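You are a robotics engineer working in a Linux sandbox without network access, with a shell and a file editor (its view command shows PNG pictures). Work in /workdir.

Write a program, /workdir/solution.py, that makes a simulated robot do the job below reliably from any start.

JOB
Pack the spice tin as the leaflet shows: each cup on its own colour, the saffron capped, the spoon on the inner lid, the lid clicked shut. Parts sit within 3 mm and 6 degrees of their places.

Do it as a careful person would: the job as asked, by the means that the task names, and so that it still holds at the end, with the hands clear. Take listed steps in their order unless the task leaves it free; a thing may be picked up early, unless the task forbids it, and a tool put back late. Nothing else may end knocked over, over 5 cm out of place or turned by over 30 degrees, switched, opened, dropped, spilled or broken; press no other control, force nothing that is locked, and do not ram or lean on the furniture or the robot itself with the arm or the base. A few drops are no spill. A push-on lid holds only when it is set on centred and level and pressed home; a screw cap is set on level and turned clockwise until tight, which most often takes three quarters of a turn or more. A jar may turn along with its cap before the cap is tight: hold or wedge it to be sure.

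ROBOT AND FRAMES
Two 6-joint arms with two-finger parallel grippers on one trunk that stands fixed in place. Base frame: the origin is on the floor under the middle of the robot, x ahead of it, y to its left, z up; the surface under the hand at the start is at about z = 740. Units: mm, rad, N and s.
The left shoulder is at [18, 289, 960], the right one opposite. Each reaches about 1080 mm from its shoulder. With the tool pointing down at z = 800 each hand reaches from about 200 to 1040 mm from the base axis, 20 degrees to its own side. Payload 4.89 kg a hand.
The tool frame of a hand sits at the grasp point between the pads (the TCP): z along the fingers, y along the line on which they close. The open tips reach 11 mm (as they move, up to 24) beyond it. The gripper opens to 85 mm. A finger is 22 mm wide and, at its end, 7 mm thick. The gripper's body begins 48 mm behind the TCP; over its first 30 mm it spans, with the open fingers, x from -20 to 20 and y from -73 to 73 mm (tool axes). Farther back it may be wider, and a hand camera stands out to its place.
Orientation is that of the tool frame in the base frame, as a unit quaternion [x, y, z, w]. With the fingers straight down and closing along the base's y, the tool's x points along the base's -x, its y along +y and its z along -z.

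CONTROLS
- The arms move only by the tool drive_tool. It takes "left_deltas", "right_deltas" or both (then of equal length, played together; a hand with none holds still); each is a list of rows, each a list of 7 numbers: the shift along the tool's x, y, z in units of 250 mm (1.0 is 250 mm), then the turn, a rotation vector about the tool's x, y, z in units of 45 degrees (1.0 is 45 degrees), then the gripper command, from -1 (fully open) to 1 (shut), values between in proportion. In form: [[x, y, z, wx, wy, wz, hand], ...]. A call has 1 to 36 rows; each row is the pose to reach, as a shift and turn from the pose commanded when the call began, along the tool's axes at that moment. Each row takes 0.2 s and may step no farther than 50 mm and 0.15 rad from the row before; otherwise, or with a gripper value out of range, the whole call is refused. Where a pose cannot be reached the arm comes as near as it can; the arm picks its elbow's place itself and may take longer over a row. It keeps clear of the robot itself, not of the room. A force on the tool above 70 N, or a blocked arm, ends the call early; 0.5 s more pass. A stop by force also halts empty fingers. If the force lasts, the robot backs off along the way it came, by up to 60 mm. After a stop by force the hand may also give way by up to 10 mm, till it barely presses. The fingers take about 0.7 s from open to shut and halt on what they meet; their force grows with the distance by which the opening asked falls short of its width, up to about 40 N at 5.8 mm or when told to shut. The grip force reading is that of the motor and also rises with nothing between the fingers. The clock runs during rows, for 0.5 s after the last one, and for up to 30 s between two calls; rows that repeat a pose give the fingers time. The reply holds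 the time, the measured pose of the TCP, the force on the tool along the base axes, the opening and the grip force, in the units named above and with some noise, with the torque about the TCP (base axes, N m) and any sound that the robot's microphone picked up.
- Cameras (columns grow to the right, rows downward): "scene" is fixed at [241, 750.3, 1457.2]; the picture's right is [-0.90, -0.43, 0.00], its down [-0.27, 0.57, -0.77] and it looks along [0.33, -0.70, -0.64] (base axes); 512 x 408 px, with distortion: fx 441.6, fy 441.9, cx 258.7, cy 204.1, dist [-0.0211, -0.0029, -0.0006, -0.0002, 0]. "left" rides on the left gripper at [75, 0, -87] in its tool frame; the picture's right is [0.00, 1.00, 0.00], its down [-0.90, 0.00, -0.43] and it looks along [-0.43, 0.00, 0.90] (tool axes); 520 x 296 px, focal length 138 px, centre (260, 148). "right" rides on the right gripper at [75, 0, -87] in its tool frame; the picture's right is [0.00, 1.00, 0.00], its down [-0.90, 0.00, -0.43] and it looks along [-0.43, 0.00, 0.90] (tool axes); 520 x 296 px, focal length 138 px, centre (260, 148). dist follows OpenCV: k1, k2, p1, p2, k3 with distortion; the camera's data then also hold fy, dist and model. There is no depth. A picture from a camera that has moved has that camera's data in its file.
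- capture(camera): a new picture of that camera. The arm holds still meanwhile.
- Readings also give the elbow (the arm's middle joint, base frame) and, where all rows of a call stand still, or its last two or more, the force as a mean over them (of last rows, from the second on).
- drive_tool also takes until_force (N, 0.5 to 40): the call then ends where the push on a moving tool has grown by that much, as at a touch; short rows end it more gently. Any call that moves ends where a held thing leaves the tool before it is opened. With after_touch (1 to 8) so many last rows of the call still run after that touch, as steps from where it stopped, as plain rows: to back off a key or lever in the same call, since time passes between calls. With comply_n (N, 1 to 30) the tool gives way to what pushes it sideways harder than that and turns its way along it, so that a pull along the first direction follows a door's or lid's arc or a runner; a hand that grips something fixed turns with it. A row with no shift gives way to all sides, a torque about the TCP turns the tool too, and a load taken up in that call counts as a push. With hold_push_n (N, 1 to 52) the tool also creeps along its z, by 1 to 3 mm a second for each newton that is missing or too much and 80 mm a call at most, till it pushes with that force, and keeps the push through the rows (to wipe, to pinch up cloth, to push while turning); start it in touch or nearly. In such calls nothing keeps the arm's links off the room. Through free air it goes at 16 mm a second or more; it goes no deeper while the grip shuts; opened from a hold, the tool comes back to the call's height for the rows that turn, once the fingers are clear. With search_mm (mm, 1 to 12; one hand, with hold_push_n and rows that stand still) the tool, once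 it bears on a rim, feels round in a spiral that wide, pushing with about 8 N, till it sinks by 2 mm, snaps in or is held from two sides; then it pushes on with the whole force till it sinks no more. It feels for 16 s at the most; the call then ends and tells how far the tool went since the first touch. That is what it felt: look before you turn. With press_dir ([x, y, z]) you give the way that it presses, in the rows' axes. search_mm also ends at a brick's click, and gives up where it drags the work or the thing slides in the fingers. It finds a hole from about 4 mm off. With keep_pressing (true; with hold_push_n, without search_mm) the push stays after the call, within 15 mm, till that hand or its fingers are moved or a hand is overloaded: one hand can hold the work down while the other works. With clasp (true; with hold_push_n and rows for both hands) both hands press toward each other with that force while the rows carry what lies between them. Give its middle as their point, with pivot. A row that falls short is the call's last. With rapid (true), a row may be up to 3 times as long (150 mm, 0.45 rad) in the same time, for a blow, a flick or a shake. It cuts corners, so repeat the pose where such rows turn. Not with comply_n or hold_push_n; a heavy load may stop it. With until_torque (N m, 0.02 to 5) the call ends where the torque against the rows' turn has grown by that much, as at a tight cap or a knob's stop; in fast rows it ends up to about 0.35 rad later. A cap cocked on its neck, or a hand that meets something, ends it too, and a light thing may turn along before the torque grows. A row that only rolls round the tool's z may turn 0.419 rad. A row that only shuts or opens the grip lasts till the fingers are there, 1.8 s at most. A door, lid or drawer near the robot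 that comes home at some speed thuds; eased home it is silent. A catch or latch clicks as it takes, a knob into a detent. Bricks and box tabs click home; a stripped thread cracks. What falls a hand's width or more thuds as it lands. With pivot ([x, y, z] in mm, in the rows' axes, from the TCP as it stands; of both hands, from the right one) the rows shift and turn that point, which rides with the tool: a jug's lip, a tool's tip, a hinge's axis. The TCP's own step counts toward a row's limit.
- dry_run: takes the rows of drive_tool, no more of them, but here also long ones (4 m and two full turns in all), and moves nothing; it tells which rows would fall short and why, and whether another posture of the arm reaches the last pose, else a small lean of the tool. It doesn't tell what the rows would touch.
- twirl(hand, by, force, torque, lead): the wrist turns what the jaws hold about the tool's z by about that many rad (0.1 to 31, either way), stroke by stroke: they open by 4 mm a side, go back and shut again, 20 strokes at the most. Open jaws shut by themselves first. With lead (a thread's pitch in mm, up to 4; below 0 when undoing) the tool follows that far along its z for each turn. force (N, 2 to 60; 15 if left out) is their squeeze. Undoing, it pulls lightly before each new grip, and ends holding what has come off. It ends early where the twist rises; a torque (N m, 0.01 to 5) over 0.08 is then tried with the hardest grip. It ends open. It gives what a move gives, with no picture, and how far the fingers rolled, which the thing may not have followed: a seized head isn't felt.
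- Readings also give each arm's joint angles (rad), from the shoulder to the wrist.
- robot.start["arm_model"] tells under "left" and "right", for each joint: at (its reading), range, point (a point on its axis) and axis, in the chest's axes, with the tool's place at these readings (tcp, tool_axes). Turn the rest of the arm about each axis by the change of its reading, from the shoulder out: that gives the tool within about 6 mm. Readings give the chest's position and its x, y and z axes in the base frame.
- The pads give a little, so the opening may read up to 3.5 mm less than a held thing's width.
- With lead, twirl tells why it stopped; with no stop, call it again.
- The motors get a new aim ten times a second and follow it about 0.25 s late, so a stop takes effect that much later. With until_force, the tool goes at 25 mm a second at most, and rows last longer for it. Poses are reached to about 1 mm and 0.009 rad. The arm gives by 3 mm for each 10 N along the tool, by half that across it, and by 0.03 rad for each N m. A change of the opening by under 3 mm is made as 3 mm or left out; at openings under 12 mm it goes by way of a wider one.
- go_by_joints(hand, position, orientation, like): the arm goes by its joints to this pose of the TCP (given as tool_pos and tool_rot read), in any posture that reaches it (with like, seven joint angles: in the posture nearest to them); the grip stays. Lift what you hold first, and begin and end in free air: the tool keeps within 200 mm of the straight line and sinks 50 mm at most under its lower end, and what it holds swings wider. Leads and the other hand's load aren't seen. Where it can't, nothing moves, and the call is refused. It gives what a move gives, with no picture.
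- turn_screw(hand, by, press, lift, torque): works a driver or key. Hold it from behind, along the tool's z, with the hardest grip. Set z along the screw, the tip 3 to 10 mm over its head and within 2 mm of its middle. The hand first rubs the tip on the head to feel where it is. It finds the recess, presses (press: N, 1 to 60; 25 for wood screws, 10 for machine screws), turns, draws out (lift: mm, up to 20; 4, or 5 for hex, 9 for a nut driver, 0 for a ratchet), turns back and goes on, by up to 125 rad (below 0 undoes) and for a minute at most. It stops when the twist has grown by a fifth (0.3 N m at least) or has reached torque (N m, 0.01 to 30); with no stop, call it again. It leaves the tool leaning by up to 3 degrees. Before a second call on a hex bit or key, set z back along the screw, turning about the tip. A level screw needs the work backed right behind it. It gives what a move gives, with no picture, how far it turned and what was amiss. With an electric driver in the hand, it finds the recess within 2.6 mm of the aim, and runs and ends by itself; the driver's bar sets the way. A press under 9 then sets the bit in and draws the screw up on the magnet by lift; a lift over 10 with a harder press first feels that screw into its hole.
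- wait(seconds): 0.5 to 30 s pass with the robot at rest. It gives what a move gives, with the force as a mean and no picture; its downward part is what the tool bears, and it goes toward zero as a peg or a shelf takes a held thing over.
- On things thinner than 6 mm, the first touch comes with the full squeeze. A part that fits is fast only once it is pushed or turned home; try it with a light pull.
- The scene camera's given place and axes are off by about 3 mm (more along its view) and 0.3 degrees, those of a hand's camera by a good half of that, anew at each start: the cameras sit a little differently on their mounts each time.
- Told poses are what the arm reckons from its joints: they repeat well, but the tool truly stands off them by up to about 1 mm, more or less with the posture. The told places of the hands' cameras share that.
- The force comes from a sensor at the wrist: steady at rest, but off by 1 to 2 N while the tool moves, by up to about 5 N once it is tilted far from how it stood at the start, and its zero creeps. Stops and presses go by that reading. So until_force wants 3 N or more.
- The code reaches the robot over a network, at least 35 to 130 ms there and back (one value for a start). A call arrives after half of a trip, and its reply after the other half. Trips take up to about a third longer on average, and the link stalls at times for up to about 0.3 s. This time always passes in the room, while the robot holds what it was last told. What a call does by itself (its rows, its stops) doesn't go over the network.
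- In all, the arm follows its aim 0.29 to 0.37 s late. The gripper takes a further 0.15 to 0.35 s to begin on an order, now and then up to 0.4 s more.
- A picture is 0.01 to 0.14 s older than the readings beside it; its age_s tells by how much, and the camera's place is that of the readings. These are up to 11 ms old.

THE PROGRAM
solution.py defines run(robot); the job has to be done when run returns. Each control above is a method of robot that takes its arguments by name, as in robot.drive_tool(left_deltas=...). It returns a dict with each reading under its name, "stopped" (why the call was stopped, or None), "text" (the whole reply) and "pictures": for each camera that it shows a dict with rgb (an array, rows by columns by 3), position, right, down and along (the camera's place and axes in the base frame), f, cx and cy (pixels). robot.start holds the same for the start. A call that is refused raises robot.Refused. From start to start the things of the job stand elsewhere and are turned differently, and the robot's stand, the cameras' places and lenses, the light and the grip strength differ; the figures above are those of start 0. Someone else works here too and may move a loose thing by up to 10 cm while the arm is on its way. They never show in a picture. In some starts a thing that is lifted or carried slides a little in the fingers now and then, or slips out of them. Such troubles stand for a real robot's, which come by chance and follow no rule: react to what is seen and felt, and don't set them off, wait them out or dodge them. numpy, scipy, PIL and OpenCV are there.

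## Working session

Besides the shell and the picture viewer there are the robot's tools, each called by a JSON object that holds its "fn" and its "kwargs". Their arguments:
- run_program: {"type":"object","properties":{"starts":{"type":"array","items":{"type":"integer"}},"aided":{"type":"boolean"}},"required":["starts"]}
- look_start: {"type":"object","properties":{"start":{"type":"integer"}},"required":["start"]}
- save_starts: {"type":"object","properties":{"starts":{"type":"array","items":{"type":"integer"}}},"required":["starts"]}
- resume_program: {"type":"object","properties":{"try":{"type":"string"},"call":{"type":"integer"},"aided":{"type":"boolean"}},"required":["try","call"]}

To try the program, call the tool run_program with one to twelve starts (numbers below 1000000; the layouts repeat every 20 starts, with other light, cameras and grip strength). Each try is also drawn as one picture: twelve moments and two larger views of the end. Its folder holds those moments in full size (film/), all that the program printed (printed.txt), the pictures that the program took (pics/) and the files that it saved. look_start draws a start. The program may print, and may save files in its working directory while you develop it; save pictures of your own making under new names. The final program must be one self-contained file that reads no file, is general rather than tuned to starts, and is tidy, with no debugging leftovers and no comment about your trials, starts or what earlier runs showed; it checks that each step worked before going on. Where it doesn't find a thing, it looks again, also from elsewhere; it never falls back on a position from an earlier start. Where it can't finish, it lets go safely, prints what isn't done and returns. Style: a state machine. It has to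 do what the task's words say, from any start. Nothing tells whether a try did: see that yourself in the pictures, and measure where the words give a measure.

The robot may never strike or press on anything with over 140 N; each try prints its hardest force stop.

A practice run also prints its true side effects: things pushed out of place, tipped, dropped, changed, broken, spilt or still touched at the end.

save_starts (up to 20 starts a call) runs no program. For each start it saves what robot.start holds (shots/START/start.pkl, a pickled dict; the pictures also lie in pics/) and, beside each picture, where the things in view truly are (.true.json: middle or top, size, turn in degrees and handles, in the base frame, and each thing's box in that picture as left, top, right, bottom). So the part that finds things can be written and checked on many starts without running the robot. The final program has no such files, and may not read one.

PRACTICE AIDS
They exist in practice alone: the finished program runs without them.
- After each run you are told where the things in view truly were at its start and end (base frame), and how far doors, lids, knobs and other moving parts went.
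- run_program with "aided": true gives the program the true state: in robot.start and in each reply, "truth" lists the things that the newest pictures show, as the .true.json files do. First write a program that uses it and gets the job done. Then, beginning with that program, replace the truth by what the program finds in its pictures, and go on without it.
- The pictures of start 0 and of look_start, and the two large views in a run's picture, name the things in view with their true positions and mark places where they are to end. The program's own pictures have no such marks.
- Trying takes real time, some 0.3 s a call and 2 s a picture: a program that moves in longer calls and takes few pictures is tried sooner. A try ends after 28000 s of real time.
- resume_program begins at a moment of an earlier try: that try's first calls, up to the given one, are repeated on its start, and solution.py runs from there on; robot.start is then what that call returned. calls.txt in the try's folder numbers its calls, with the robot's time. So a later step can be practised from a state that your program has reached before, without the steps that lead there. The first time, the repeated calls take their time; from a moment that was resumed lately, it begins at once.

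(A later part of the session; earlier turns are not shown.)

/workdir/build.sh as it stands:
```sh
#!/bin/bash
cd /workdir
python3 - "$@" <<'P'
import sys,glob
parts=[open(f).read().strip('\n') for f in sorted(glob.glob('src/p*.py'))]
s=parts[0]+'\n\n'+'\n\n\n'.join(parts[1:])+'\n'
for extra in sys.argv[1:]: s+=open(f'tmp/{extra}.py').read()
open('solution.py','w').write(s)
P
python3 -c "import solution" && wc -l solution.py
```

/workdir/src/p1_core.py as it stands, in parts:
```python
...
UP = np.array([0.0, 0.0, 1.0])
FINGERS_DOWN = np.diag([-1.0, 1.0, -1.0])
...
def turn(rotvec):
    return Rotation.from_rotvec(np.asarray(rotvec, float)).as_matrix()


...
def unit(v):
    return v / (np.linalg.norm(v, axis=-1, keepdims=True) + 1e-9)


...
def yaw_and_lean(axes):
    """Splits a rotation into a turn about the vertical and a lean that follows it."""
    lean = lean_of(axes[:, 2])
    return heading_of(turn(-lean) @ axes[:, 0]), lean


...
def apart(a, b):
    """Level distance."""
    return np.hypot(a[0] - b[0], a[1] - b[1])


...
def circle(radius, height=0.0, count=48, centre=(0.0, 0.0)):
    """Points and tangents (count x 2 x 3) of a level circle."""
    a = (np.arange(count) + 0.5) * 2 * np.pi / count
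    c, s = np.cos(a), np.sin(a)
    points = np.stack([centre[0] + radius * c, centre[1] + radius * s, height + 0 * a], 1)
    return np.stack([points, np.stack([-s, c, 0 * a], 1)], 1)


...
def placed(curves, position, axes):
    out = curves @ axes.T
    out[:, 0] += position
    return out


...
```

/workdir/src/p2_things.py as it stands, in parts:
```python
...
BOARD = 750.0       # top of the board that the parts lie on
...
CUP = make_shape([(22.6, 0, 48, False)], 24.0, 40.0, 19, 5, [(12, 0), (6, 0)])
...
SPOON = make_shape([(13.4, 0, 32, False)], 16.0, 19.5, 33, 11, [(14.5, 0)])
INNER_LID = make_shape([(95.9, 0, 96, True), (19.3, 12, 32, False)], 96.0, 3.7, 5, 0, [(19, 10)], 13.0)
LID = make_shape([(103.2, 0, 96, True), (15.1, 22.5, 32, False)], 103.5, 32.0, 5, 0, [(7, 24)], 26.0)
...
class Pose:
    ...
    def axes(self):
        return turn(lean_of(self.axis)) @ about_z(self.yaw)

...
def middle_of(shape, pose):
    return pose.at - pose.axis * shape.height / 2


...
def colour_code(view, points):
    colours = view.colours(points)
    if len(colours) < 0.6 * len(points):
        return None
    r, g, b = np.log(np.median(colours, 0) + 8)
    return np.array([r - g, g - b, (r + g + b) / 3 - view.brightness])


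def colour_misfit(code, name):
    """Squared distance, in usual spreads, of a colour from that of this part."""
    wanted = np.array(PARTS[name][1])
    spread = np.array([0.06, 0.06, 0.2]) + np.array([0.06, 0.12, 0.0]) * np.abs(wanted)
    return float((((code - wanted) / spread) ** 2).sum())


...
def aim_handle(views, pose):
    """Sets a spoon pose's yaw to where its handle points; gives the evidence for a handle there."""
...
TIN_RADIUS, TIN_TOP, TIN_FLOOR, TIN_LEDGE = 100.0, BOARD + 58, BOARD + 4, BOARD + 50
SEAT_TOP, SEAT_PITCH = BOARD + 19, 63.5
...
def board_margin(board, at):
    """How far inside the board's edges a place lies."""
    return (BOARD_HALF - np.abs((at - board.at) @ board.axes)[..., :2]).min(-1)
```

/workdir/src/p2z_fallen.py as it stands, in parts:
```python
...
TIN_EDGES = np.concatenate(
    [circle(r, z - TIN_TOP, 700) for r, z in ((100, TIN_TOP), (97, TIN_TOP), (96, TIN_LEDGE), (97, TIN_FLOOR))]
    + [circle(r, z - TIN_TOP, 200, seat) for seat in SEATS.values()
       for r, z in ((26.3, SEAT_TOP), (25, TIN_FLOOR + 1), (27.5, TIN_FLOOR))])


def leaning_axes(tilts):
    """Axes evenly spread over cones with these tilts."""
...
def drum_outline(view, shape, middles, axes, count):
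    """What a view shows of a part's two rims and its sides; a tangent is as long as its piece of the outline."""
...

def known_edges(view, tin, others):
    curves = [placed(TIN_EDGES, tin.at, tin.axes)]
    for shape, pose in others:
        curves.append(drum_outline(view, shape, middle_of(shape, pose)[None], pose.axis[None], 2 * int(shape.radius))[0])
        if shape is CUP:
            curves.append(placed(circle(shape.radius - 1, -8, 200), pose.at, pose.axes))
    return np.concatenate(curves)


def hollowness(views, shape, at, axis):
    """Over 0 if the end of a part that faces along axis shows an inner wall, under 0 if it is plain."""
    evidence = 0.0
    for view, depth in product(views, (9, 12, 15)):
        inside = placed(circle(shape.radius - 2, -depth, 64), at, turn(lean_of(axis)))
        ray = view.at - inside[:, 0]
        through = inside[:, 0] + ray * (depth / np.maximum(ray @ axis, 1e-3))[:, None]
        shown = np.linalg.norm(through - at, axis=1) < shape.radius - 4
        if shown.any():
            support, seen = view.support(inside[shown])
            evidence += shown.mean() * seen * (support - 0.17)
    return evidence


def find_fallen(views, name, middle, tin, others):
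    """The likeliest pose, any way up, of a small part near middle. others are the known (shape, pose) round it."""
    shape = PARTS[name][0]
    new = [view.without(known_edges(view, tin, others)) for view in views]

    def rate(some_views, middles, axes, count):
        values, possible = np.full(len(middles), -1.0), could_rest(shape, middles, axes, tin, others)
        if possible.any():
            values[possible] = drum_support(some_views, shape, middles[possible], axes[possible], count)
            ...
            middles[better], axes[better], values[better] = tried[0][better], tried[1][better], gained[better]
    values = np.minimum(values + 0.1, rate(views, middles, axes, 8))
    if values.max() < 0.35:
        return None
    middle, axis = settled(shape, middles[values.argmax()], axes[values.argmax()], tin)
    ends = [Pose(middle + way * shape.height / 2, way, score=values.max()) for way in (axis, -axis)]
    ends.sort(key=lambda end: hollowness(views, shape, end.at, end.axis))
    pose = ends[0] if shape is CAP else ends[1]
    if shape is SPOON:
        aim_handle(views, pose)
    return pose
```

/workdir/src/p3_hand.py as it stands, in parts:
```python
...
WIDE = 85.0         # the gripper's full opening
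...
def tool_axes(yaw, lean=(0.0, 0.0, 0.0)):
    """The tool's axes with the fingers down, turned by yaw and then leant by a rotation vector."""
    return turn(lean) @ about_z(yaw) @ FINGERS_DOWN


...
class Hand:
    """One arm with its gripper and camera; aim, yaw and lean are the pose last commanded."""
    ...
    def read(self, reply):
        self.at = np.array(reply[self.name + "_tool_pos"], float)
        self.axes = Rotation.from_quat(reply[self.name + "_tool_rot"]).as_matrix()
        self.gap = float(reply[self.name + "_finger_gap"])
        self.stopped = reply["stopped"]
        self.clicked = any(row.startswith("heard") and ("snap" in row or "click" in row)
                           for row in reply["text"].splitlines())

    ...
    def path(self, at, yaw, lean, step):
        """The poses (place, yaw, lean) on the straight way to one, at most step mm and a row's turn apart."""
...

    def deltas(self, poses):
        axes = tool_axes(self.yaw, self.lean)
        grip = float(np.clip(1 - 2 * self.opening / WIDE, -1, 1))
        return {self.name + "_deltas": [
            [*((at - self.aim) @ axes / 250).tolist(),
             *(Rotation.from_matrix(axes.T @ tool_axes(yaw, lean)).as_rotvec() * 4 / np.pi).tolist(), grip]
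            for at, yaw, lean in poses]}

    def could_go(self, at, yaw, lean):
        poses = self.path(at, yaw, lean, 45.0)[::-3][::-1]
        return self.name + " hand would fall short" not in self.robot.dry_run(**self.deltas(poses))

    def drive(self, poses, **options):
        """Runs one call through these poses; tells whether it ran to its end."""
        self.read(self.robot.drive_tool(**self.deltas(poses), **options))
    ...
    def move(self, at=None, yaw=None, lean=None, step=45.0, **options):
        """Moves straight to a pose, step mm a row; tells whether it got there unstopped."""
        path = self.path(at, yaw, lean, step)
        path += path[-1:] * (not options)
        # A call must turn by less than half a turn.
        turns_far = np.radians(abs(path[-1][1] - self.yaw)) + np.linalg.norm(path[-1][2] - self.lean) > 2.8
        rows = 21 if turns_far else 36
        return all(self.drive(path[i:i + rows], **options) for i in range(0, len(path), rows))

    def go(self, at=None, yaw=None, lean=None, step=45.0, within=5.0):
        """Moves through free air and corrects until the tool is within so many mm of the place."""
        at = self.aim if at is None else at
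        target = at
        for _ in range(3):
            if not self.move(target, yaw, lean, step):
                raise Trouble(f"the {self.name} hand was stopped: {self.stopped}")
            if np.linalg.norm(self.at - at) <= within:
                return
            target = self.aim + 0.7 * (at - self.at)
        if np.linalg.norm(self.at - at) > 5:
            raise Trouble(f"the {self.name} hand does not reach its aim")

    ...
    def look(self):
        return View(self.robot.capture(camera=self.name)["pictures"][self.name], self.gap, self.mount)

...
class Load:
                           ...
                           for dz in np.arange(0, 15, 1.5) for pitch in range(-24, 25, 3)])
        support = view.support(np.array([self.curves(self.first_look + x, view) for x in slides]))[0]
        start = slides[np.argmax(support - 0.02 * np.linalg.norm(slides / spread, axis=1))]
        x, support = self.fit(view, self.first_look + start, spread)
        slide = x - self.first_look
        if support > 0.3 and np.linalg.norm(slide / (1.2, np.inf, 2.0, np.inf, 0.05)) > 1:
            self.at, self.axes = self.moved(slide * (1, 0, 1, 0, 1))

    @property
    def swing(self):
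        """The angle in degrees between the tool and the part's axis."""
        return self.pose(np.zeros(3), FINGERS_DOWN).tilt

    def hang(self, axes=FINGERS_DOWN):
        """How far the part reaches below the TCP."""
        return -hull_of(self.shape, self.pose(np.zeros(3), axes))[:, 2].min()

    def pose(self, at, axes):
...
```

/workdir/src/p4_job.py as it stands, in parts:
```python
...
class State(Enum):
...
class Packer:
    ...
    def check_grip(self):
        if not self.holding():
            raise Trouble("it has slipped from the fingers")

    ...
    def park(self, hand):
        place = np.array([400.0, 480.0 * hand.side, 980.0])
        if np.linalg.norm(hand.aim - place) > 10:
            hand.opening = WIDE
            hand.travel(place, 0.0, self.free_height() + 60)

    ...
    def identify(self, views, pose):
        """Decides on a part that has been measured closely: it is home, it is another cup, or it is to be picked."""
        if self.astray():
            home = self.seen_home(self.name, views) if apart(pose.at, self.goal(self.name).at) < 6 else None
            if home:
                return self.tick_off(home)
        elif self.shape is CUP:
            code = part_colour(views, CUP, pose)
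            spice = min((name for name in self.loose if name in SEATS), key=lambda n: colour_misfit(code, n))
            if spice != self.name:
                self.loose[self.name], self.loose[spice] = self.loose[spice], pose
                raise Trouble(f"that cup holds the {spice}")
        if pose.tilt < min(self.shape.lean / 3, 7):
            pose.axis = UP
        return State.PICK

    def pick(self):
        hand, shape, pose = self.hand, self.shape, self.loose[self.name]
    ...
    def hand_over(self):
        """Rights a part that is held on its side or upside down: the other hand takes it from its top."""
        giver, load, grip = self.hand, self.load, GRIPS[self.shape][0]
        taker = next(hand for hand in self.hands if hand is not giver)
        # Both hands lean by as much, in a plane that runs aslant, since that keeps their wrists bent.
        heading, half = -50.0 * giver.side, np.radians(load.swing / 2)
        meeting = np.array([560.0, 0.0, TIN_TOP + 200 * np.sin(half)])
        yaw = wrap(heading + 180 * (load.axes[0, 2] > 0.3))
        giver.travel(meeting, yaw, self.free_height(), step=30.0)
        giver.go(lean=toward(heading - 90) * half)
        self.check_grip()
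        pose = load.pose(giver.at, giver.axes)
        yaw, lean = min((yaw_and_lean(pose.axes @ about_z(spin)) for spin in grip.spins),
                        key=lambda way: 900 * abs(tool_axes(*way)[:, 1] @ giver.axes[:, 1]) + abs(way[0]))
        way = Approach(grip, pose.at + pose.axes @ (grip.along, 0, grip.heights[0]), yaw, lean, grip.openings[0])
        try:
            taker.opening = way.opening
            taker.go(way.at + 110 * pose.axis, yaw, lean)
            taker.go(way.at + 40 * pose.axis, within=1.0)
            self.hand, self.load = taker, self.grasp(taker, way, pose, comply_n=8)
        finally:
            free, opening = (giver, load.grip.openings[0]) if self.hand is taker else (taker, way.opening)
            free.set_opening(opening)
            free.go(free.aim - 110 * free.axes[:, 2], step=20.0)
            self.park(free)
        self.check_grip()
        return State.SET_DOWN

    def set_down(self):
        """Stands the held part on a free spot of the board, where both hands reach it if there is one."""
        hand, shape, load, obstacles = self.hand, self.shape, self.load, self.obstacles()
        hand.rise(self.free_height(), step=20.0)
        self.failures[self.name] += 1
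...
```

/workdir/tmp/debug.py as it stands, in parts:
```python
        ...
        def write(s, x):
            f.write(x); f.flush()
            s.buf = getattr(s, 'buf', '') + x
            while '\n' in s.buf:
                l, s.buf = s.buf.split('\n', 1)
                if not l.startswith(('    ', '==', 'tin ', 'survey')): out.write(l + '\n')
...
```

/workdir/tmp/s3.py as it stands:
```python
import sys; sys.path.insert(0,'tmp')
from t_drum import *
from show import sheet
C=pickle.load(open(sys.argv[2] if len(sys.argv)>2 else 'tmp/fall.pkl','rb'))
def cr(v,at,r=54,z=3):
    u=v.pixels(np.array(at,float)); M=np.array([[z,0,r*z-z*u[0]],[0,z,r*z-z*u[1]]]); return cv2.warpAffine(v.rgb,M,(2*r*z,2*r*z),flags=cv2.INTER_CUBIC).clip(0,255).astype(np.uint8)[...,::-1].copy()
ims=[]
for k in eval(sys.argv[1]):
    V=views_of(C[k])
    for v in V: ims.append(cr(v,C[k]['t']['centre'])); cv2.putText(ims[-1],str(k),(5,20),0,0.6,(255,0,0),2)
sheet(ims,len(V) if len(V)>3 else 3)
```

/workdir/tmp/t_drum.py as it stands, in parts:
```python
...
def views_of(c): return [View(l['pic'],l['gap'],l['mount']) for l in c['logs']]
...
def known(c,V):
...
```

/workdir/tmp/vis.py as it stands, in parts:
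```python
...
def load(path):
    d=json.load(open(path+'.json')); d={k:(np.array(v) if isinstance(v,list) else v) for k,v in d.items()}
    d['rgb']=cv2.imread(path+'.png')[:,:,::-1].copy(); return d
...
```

View /workdir/tmp/a.png

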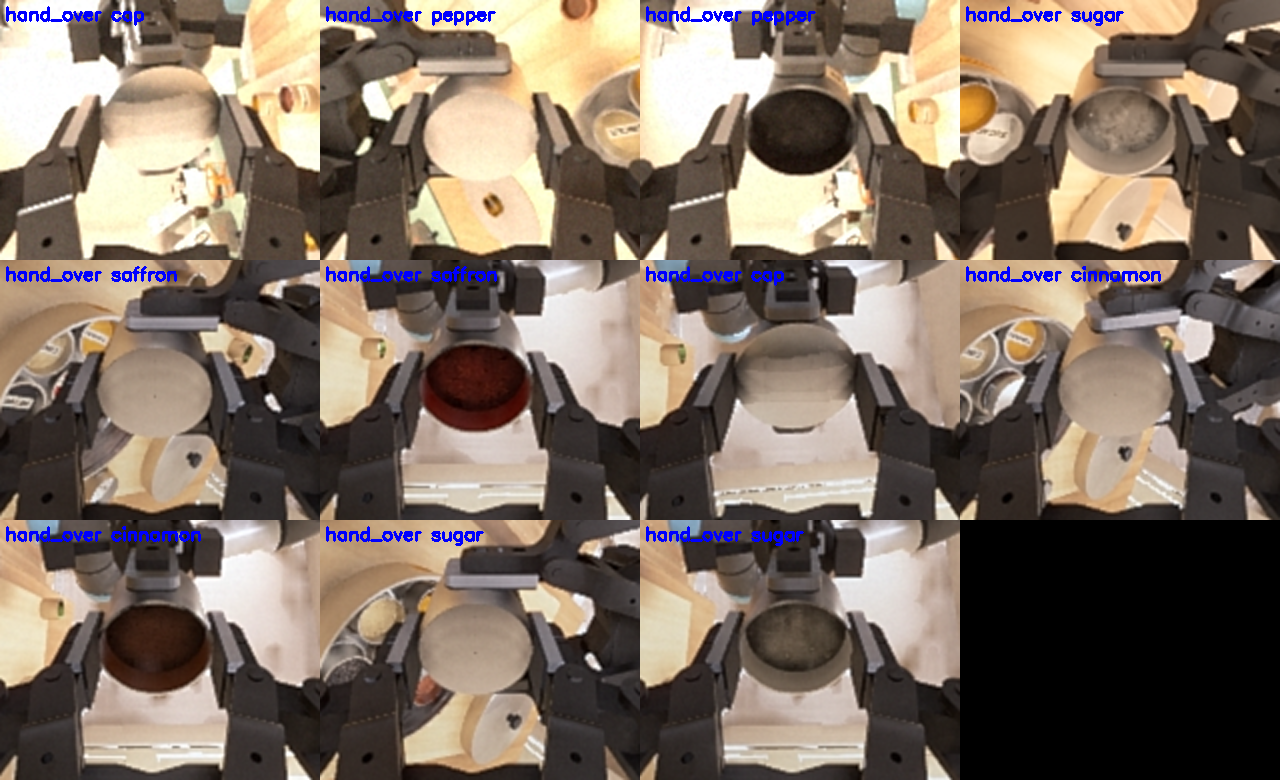

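```bash
cd /workdir && cat > tmp/t_spf.py <<'E'
import sys; sys.path.insert(0,'tmp')
from t_drum import *
np.set_printoptions(precision=1)
for fn in sys.argv[1:]:
    C=pickle.load(open(fn,'rb')); n=0
    for k,c in enumerate(C):
        if c['name']!='spoon': continue
        t=c['t']; tc=np.array(t['centre'])
        if tc[2]<100:
            n+=1
            if n>4: continue
        V=views_of(c); tin,others=known(c,V); t0=time.time()
        p=find_fallen(V,'spoon',np.mean([l['at'] for l in c['logs']],0),tin,others)
        if p is None: print(fn[4:9],k,c['run'],'None',tc,t['tilt']); continue
        m=middle_of(SPOON,p)
        q=Pose(p.at-p.axis*19.5,-p.axis)
        print(fn[4:9],k,c['run'],'sc %.2f'%p.score,m+20*p.axes[:,0]-tc,'tilt %.0f/%d'%(p.tilt,t['tilt']),'r %.0f'%apart(m,tin.at),
          'handle %.2f other end %.2f'%(aim_handle(V,p),aim_handle(V,q)),'hol %.2f %.2f'%(hollowness(V,SPOON,p.at,p.axis),hollowness(V,SPOON,q.at,q.axis)),'%.0fs'%(time.time()-t0),flush=True)
E
python3 tmp/t_spf.py tmp/fall.pkl > tmp/o1.txt & python3 tmp/t_spf.py tmp/fall4.pkl > tmp/o2.txt; wait; cat tmp/o1.txt tmp/o2.txt
```

```text
fall. 25 015_start48 sc 0.78 [2.8 1.9 0.6] tilt 11/0 r 4 handle 1.25 other end 0.77 hol 0.62 0.00 6s
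fall. 26 015_start48 sc 0.77 [ 2.9  2.2 -0.2] tilt 8/0 r 4 handle 1.24 other end 0.70 hol 0.61 0.00 6s
fall. 50 017_start61 sc 0.67 [  1.4   4.8 -16.4] tilt 32/0 r 191 handle 0.90 other end 0.72 hol 0.57 0.00 6s
fall. 51 017_start61 sc 0.73 [-0.9  0.5 -0.2] tilt 0/0 r 190 handle 1.14 other end 0.87 hol 1.40 0.00 5s
fall. 64 017_start62 sc 0.49 [ 0.4  2.5 -0.2] tilt 0/0 r 119 handle 0.85 other end 0.67 hol 1.26 0.00 6s
fall. 65 017_start62 sc 0.51 [-0.2  1.3  2.3] tilt 15/0 r 118 handle 0.78 other end 0.62 hol 0.32 0.00 5s
fall. 112 017_start77 sc 0.50 [ 79.  -83.5  -2.4] tilt 113/42 r 191 handle 1.29 other end 1.17 hol 0.00 0.00 5s
fall. 113 017_start77 sc 0.45 [-45.8 -85.3  20.9] tilt 74/42 r 67 handle 0.09 other end -0.20 hol 0.00 -0.04 5s
fall4 14 018_start61 sc 0.62 [-1.2  0.2 -0.7] tilt 58/59 r 86 handle 1.19 other end 0.21 hol 0.32 0.00 7s
fall4 15 018_start61 sc 0.65 [-1.2  1.  -0.3] tilt 57/59 r 86 handle 1.06 other end 0.28 hol 0.81 0.00 7s
fall4 16 018_start61 sc 0.76 [ 0.4 -1.1 -0.2] tilt 0/0 r 175 handle 1.20 other end 0.73 hol 1.25 0.00 6s
fall4 35 018_start72 sc 0.56 [378.7 119.8 801.2] tilt 12/0 r 2 handle -0.03 other end -0.04 hol 1.19 0.00 6s
fall4 36 018_start72 sc 0.56 [364.9 126.4 816. ] tilt 32/0 r 2 handle -0.13 other end -0.16 hol 0.15 0.00 7s
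fall4 37 018_start72 sc 0.57 [357.7 152.2 803.8] tilt 28/0 r 2 handle -0.29 other end -0.28 hol 0.72 0.00 7s
fall4 38 018_start72 sc 0.56 [365.1 157.  798.1] tilt 31/0 r 2 handle -0.28 other end -0.13 hol 0.39 0.00 7s
```

```bash
cd /workdir && python3 - <<'E'
import re
p='src/p2z_fallen.py'; s=open(p).read()
old=s[s.index("def known_edges"):s.index("def hollowness")]
new='''def known_edges(view, tin, others):
    curves = [placed(TIN_EDGES, tin.at, tin.axes)]
    for shape, pose in others:
        middle = middle_of(shape, pose)
        curves.append(drum_outline(view, shape, middle[None], pose.axis[None], 2 * int(shape.radius))[0])
        curves += [placed(circle(r, z, 200), pose.at, pose.axes) for r, z in INNER_CIRCLES.get(shape, ())]
    return np.concatenate(curves)


'''
s=s.replace(old,new)
s=s.replace('''       for r, z in ((26.3, SEAT_TOP), (25, TIN_FLOOR + 1), (27.5, TIN_FLOOR))])
''','''       for r, z in ((26.3, SEAT_TOP), (25, TIN_FLOOR + 1), (27.5, TIN_FLOOR))])
# The radii and heights of the edges inside the parts' outlines.
INNER_CIRCLES = {CUP: ((23, -8),), INNER_LID: ((20, 0), (17.5, 0), (20, 12), (17.5, 12)), LID: ((15, 22.5),)}
''')
s=s.replace('''    if shape is SPOON:
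        aim_handle(views, pose)
    return pose
''','''    return pose if shape is not SPOON or aim_handle(views, pose) > 0.4 else None
''')
s=s.replace('''def find_fallen(views, name''','''def shows_foot(view, pose):
    """Whether what is taken for the top of a cup is its plain steel foot."""
    code = colour_code(view, placed(CUP.patch, pose.at, pose.axes)[:, 0])
    return (code is not None and colour_misfit(code, "cap") < 8
            and hollowness([view], CUP, pose.at, pose.axis) < -0.08)


def find_fallen(views, name''')
open(p,'w').write(s)

p='src/p3_hand.py'; s=open(p).read()
s=s.replace('''    @property
    def swing(self):''','''    def swap_ends(self):
        self.at, self.axes = self.at - self.axes[:, 2] * self.shape.height, self.axes * (1, -1, -1)

    @property
    def swing(self):''')
open(p,'w').write(s)

p='src/p4_job.py'; s=open(p).read()
s=s.replace('''            self.park(free)
        self.check_grip()
        return State.SET_DOWN
''','''            self.park(free)
        self.check_grip()
        if self.shape is CUP and shows_foot(taker.look(), self.load.pose(taker.at, taker.axes)):
            self.load.swap_ends()
            self.failures[self.name] += 1
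            return State.HAND_OVER
        return State.SET_DOWN
''')
open(p,'w').write(s)
E
python3 tmp/t_spf.py tmp/fall.pkl > tmp/o1.txt & python3 tmp/t_spf.py tmp/fall4.pkl > tmp/o2.txt; wait; cat tmp/o1.txt tmp/o2.txt; python3 tmp/s3.py "[112,113]"; grep -n -i "fall short" -r runs/018_start61/calls.txt | head -3; ls runs/018_start61; head -c 1500 runs/018_start61/calls.txt
```

```text
fall. 25 015_start48 sc 0.63 [4.  1.8 1.1] tilt 14/0 r 6 handle 1.27 other end 0.71 hol 0.89 0.00 6s
fall. 26 015_start48 sc 0.63 [3.6 2.3 1.2] tilt 13/0 r 5 handle 1.26 other end 0.67 hol 1.02 0.00 5s
fall. 50 017_start61 sc 0.67 [  1.5   4.9 -16.8] tilt 33/0 r 191 handle 0.89 other end 0.72 hol 0.52 0.00 5s
fall. 51 017_start61 sc 0.73 [-0.9  0.5 -0.2] tilt 0/0 r 190 handle 1.14 other end 0.87 hol 1.40 0.00 5s
fall. 64 017_start62 sc 0.49 [ 0.5  2.1 -0.2] tilt 0/0 r 119 handle 0.85 other end 0.67 hol 1.25 0.00 5s
fall. 65 017_start62 sc 0.51 [-0.2  1.3  2.3] tilt 15/0 r 118 handle 0.78 other end 0.62 hol 0.32 0.00 5s
fall. 112 017_start77 sc 0.50 [ 79.  -83.5  -2.4] tilt 113/42 r 191 handle 1.29 other end 1.17 hol 0.00 0.00 5s
fall. 113 017_start77 None [699. 139. 760.] 42
fall4 14 018_start61 sc 0.62 [-1.3  0.4 -0.8] tilt 58/59 r 86 handle 1.18 other end 0.21 hol 0.37 0.00 7s
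fall4 15 018_start61 sc 0.65 [-1.2  0.5 -0.9] tilt 57/59 r 86 handle 1.16 other end 0.26 hol 0.80 0.00 6s
fall4 16 018_start61 sc 0.76 [ 0.4 -1.1 -0.2] tilt 0/0 r 175 handle 1.20 other end 0.73 hol 1.25 0.00 6s
fall4 35 018_start72 None [266. -29.  10.] 0
fall4 36 018_start72 None [266. -29.  10.] 0
fall4 37 018_start72 None [266. -29.  10.] 0
fall4 38 018_start72 None [266. -29.  10.] 0
calls.txt
debug.txt
film
film.png
log.pkl
pics
printed.txt
solution.py
1 2.1 s drive_tool
2 4.0 s drive_tool
3 4.2 s capture
4 6.3 s drive_tool
5 6.4 s capture
6 10.4 s drive_tool
7 10.6 s capture
8 14.8 s drive_tool
9 14.9 s capture
10 19.1 s drive_tool
11 19.2 s capture
12 20.7 s drive_tool
13 25.4 s drive_tool
14 29.0 s drive_tool
15 29.1 s capture
16 33.3 s drive_tool
17 33.5 s capture
18 37.6 s drive_tool
19 37.8 s capture
20 42.0 s drive_tool
21 42.1 s capture
22 43.6 s drive_tool
23 48.3 s drive_tool
24 48.5 s capture
25 50.3 s drive_tool
26 50.4 s capture
27 52.6 s drive_tool
28 52.7 s capture
29 54.6 s drive_tool
30 54.8 s capture
31 57.5 s drive_tool
32 60.9 s drive_tool
33 61.0 s capture
34 62.8 s drive_tool
35 62.9 s capture
36 65.1 s drive_tool
37 65.2 s capture
38 67.0 s drive_tool
39 67.1 s capture
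40 76.2 s drive_tool
41 77.4 s drive_tool
42 77.5 s capture
43 81.5 s drive_tool
44 81.6 s capture
45 85.6 s drive_tool
46 85.7 s capture
47 86.5 s dry_run
48 90.6 s drive_tool
49 90.8 s capture
50 94.7 s drive_tool
51 95.9 s drive_tool
52 97.0 s drive_tool
53 98.2 s drive_tool
54 100.2 s drive_tool
55 100.3 s capture
56 101.9 s drive_tool
57 103.7 s drive_tool
58 104.3 s dry_run
59 106.0 s drive_tool
60 107.6 s drive_tool
61 114.0 s drive_tool
62 115.4 s drive_tool
63 117.0 s drive_tool
64 118.3 s drive_tool
65 122.1 s drive_tool
66 122.2 s capture
67 126.2 s drive_tool
68 126.3 s capture
69 130.3 s drive_tool
70 130.4 s capture
71 133.1 s drive_tool
72 134.3 s drive_tool
73 134.4 s capture
74 137.8 s drive_tool
75 137.9 s capture
76 1
```

View /workdir/tmp/a.png

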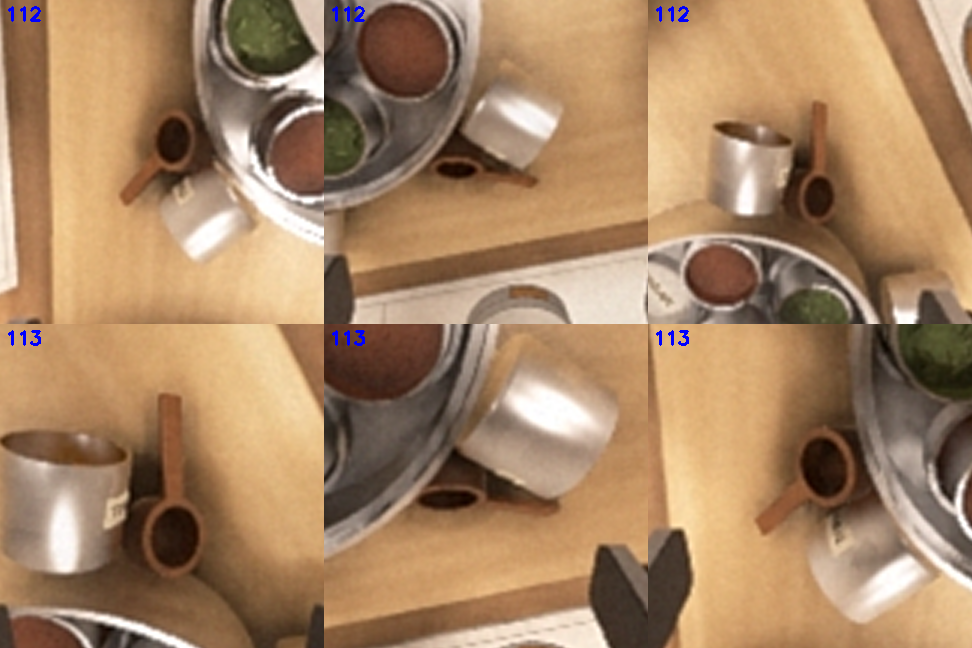

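```bash
cd /workdir && cat > tmp/dry.py <<'E'


def run(robot):
    h = Hand(robot, "left")
    print(h.at, h.yaw, robot.start["left_joint angles"] if "left_joint angles" in robot.start else [k for k in robot.start])
    at = np.array([474.7, 378.2, 785.6])
    for yaw in (-90, 90, 0, -45, 45, 135):
        poses = h.path(at, yaw, np.radians([-0.2, -18.5, 0]), 45.0)[::-3][::-1]
        print(yaw, len(poses), robot.dry_run(**h.deltas(poses)))
E
./build.sh dry
```

```text
1730 solution.py
```

{"fn": "resume_program", "kwargs": {"try": "018_start61", "call": 46, "aided": true}}

```text
start 61: the program ran to its end; ended at 87 s after 6 calls; force stops 0; side effects: none; picture: runs/019_start61/film.png
truly, at the start (base frame, mm): turmeric cup middle [529.0, -397.0, 770.0], turned 140.0 degrees; ginger cup middle [537.0, 155.0, 770.0], turned -27.0 degrees; pepper cup middle [590.0, -156.0, 770.0], turned -133.0 degrees; cardamom cup middle [574.0, 396.0, 770.0], turned -176.0 degrees; cinnamon cup middle [534.0, -279.0, 770.0], turned 171.0 degrees; sugar cup middle [629.0, 161.0, 770.0], turned -7.0 degrees; saffron cup middle [482.0, 378.0, 766.0], turned 24.0 degrees; flat inner lid middle [747.0, -345.0, 758.0], turned 163.0 degrees; spice spoon middle [519.0, -2.0, 760.0], turned 104.0 degrees; small cup lid middle [820.0, -110.0, 756.0], turned 90.0 degrees; spice tin lid middle [782.0, 389.0, 778.0], turned 120.0 degrees; spice tin middle [690.0, 10.0, 779.0], turned -90.0 degrees; spice board middle [685.0, 10.0, 745.0], turned -90.0 degrees
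truly, at the end (base frame, mm): turmeric cup middle [529.0, -397.0, 770.0], turned 140.0 degrees; ginger cup middle [537.0, 155.0, 770.0], turned -27.0 degrees; pepper cup middle [590.0, -156.0, 770.0], turned -133.0 degrees; cardamom cup middle [574.0, 396.0, 770.0], turned -176.0 degrees; cinnamon cup middle [534.0, -279.0, 770.0], turned 171.0 degrees; sugar cup middle [629.0, 161.0, 770.0], turned -7.0 degrees; saffron cup middle [482.0, 378.0, 766.0], turned 24.0 degrees; flat inner lid middle [747.0, -345.0, 758.0], turned 163.0 degrees; spice spoon middle [519.0, -2.0, 760.0], turned 104.0 degrees; small cup lid middle [820.0, -110.0, 756.0], turned 90.0 degrees; spice tin lid middle [782.0, 389.0, 778.0], turned 120.0 degrees; spice tin middle [690.0, 10.0, 779.0], turned -90.0 degrees; spice board middle [685.0, 10.0, 745.0], turned -90.0 degrees
0.0, 756.0], 'size': [54.0, 53.0, 13.0], 'yaw': 90.0, 'tilt': 0, 'foot_top_z': [750.0, 763.0]}, {'name': 'spice tin lid', 'centre': [782.0, 389.0, 778.0], 'size': [207.0, 207.0, 58.0], 'yaw': 120.0, 'tilt': 5, 'foot_top_z': [736.0, 820.0]}, {'name': 'spice tin', 'centre': [690.0, 10.0, 779.0], 'size': [200.0, 200.0, 58.0], 'yaw': -90.0, 'tilt': 0, 'foot_top_z': [750.0, 808.0]}, {'name': 'spice board', 'centre': [685.0, 10.0, 745.0], 'size': [820.0, 370.0, 10.0], 'yaw': -90.0, 'tilt': 0, 'foot_top_z': [740.0, 750.0]}], 'pictures': {}}
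135 2 {'stopped': None, 'text': 'every row is in reach', 'every row is in reach': '', 'truth': [{'name': 'turmeric cup', 'centre': [529.0, -397.0, 770.0], 'size': [48.0, 48.0, 40.0], 'yaw': 140.0, 'tilt': 0, 'foot_top_z': [750.0, 790.0]}, {'name': 'ginger cup', 'centre': [537.0, 155.0, 770.0], 'size': [48.0, 48.0, 40.0], 'yaw': -27.0, 'tilt': 0, 'foot_top_z': [750.0, 790.0]}, {'name': 'pepper cup', 'centre': [590.0, -156.0, 770.0], 'size': [48.0, 48.0, 40.0], 'yaw': -133.0, 'tilt': 0, 'foot_top_z': [750.0, 790.0]}, {'name': 'cardamom cup', 'centre': [574.0, 396.0, 770.0], 'size': [48.0, 48.0, 40.0], 'yaw': -176.0, 'tilt': 0, 'foot_top_z': [750.0, 790.0]}, {'name': 'cinnamon cup', 'centre': [534.0, -279.0, 770.0], 'size': [48.0, 48.0, 40.0], 'yaw': 171.0, 'tilt': 0, 'foot_top_z': [750.0, 790.0]}, {'name': 'sugar cup', 'centre': [629.0, 161.0, 770.0], 'size': [48.0, 48.0, 40.0], 'yaw': -7.0, 'tilt': 0, 'foot_top_z': [750.0, 790.0]}, {'name': 'saffron cup', 'centre': [482.0, 378.0, 766.0], 'size': [48.0, 48.0, 40.0], 'yaw': 24.0, 'tilt': 17, 'foot_top_z': [737.0, 794.0]}, {'name': 'flat inner lid', 'centre': [747.0, -345.0, 758.0], 'size': [192.0, 192.0, 17.0], 'yaw': 163.0, 'tilt': 0, 'foot_top_z': [750.0, 767.0]}, {'name': 'spice spoon', 'centre': [519.0, -2.0, 760.0], 'size': [72.0, 32.0, 20.0], 'yaw': 104.0, 'tilt': 0, 'foot_top_z': [750.0, 769.0]}, {'name': 'small cup lid', 'centre': [820.0, -110.0, 756.0], 'size': [54.0, 53.0, 13.0], 'yaw': 90.0, 'tilt': 0, 'foot_top_z': [750.0, 763.0]}, {'name': 'spice tin lid', 'centre': [782.0, 389.0, 778.0], 'size': [207.0, 207.0, 58.0], 'yaw': 120.0, 'tilt': 5, 'foot_top_z': [736.0, 820.0]}, {'name': 'spice tin', 'centre': [690.0, 10.0, 779.0], 'size': [200.0, 200.0, 58.0], 'yaw': -90.0, 'tilt': 0, 'foot_top_z': [750.0, 808.0]},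 {'name': 'spice board', 'centre': [685.0, 10.0, 745.0], 'size': [820.0, 370.0, 10.0], 'yaw': -90.0, 'tilt': 0, 'foot_top_z': [740.0, 750.0]}], 'pictures': {}}
```

```bash
cd /workdir && sed "s/'truth'.*//" runs/019_start61/printed.txt | cut -c1-900; cat tmp/reach.py | head -40
```

```text
[482.5 378.5 835.7] 122.35832811166097 [-0.223, 0.129, 0.0, 2.328, 2.459, 1.571, 1.913]
-90 10 {'stopped': None, 'text': 'left hand would fall short: row 9, 10 (row 9: joint 6 at its end (1 is at the shoulder); short by 3.0 mm and 1.676 rad; another posture of the arm reaches the last pose)', 'left hand would fall short': 'row 9, 10 (row 9: joint 6 at its end (1 is at the shoulder); short by 3.0 mm and 1.676 rad; another posture of the arm reaches the last pose)', 
90 3 {'stopped': None, 'text': 'every row is in reach', 'every row is in reach': '', 
0 7 {'stopped': None, 'text': 'every row is in reach', 'every row is in reach': '', 
-45 9 {'stopped': None, 'text': 'every row is in reach', 'every row is in reach': '', 
45 5 {'stopped': None, 'text': 'every row is in reach', 'every row is in reach': '', 
135 2 {'stopped': None, 'text': 'every row is in reach', 'every row is in reach': '', 
import json,glob,numpy as np,sys
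sys.path.insert(0,'tmp')
from data import *
SH={"cardamom": 0, "cinnamon": 60, "sugar": 120, "turmeric": 180, "ginger": 240, "pepper": 300}
for s in range(20):
    T={}
    for f in glob.glob(f'shots/{s}/**/*.true.json',recursive=True):
        d=json.load(open(f)); d=d if isinstance(d,list) else d.get('things',d)
        for t in d: T[t['name']]=t
    tin=np.array(T['spice tin']['centre'][:2]); out=[]
    for tn,n in NAME.items():
        if tn not in T: out.append(n+'?'); continue
        c=np.array(T[tn]['centre'][:2]); g=tin+(63.5*np.array([np.cos(np.radians(SH[n])),np.sin(np.radians(SH[n]))]) if n in SH else 0)
        r=min(max(np.hypot(*(c-b)),np.hypot(*(g-b))) for b in (np.array([60,420]),np.array([60,-420])))
        if r>850: out.append('%s %.0f'%(n,r))
    print(s,tin,out)
```

```bash
cd /workdir && python3 - <<'E'
p='src/p3_hand.py'; s=open(p).read()
old=s[s.index("    def deltas(self, poses):"):s.index("    def could_go")]
new='''    def deltas(self, poses):
        axes = tool_axes(self.yaw, self.lean)
        grip = float(np.clip(1 - 2 * self.opening / WIDE, -1, 1))
        rows, before = [], np.zeros(3)
        for at, yaw, lean in poses:
            rotvec = Rotation.from_matrix(axes.T @ tool_axes(yaw, lean)).as_rotvec()
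            # Past half a turn, the rotation goes on the same way round.
            if np.linalg.norm(rotvec - before) > np.pi:
                rotvec -= 2 * np.pi * unit(rotvec)
            rows.append([*((at - self.aim) @ axes / 250).tolist(), *(rotvec * 4 / np.pi).tolist(), grip])
            before = rotvec
        return {self.name + "_deltas": rows}

'''
s=s.replace(old,new); open(p,'w').write(s)
E
cat > tmp/dry.py <<'E'


def run(robot):
    h = Hand(robot, "left")
    at = np.array([474.7, 378.2, 785.6])
    for yaw in (-90, -140):
        poses = h.path(at, yaw, np.radians([-0.2, -18.5, 0]), 45.0)[::-3][::-1]
        print(yaw, len(poses), robot.dry_run(**h.deltas(poses))["text"])
    p = h.path(h.aim + UP * 40, -90, np.zeros(3), 45.0)
    try:
        print(len(p), h.drive(p), h.at, h.yaw, yaw_and_lean(h.axes @ FINGERS_DOWN))
    except robot.Refused as e:
        print("refused", e)
E
./build.sh dry
```

```text
1739 solution.py
```

{"fn": "resume_program", "kwargs": {"try": "018_start61", "call": 46}}

```text
start 61: the program ran to its end; ended at 92 s after 3 calls; force stops 0; side effects: none; picture: runs/020_start61/film.png
truly, at the start (base frame, mm): turmeric cup middle [529.0, -397.0, 770.0], turned 140.0 degrees; ginger cup middle [537.0, 155.0, 770.0], turned -27.0 degrees; pepper cup middle [590.0, -156.0, 770.0], turned -133.0 degrees; cardamom cup middle [574.0, 396.0, 770.0], turned -176.0 degrees; cinnamon cup middle [534.0, -279.0, 770.0], turned 171.0 degrees; sugar cup middle [629.0, 161.0, 770.0], turned -7.0 degrees; saffron cup middle [482.0, 378.0, 766.0], turned 24.0 degrees; flat inner lid middle [747.0, -345.0, 758.0], turned 163.0 degrees; spice spoon middle [519.0, -2.0, 760.0], turned 104.0 degrees; small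 cup lid middle [820.0, -110.0, 756.0], turned 90.0 degrees; spice tin lid middle [782.0, 389.0, 778.0], turned 120.0 degrees; spice tin middle [690.0, 10.0, 779.0], turned -90.0 degrees; spice board middle [685.0, 10.0, 745.0], turned -90.0 degrees
truly, at the end (base frame, mm): turmeric cup middle [529.0, -397.0, 770.0], turned 140.0 degrees; ginger cup middle [537.0, 155.0, 770.0], turned -27.0 degrees; pepper cup middle [590.0, -156.0, 770.0], turned -133.0 degrees; cardamom cup middle [574.0, 396.0, 770.0], turned -176.0 degrees; cinnamon cup middle [534.0, -279.0, 770.0], turned 171.0 degrees; sugar cup middle [629.0, 161.0, 770.0], turned -7.0 degrees; saffron cup middle [482.0, 378.0, 766.0], turned 24.0 degrees; flat inner lid middle [747.0, -345.0, 758.0], turned 163.0 degrees; spice spoon middle [519.0, -2.0, 760.0], turned 104.0 degrees; small cup lid middle [820.0, -110.0, 756.0], turned 90.0 degrees; spice tin lid middle [782.0, 389.0, 778.0], turned 120.0 degrees; spice tin middle [690.0, 10.0, 779.0], turned -90.0 degrees; spice board middle [685.0, 10.0, 745.0], turned -90.0 degrees
-90 10 every row is in reach
-140 13 every row is in reach
28 True [482.  377.9 875.9] -90.0 (np.float64(-89.83791869503706), array([2.82884677e-03, 4.00119769e-06, 0.00000000e+00]))
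```

```bash
cd /workdir && python3 - <<'E'
p='src/p3_hand.py'; s=open(p).read()
old=s[s.index("        # A call must turn by less than half a turn."):s.index("    def go(self")]
new='''        return all(self.drive(path[i:i + 36], **options) for i in range(0, len(path), 36))

'''
s=s.replace(old,new); open(p,'w').write(s)
p='src/p4_job.py'; s=open(p).read()
s=s.replace('''        if pose.tilt < min(self.shape.lean / 3, 7):
            pose.axis = UP
''','''        if pose.tilt < min(self.shape.lean / 3, 7):
            pose.axis = UP
            if abs(pose.at[2] - BOARD - self.shape.height) < 2 and board_margin(self.board, pose.at) > 5:
                pose.at[2] = BOARD + self.shape.height
''')
open(p,'w').write(s)
E
./build.sh debug; python3 - <<'E'
import glob,json
from collections import Counter
c=Counter()
for f in glob.glob('/workdir/shots/*/**/*scene.true.json',recursive=True):
    d=json.load(open(f)); d=d if isinstance(d,list) else d.get('things',d)
    for t in d:
        if t['name'] in('spice board','spice tin'): c[(t['name'],t['centre'][2],t['yaw'])]+=1
print(c)
E
```

```text
1827 solution.py
Counter({('spice tin', 779.0, -90.0): 20, ('spice board', 745.0, -90.0): 19})
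```

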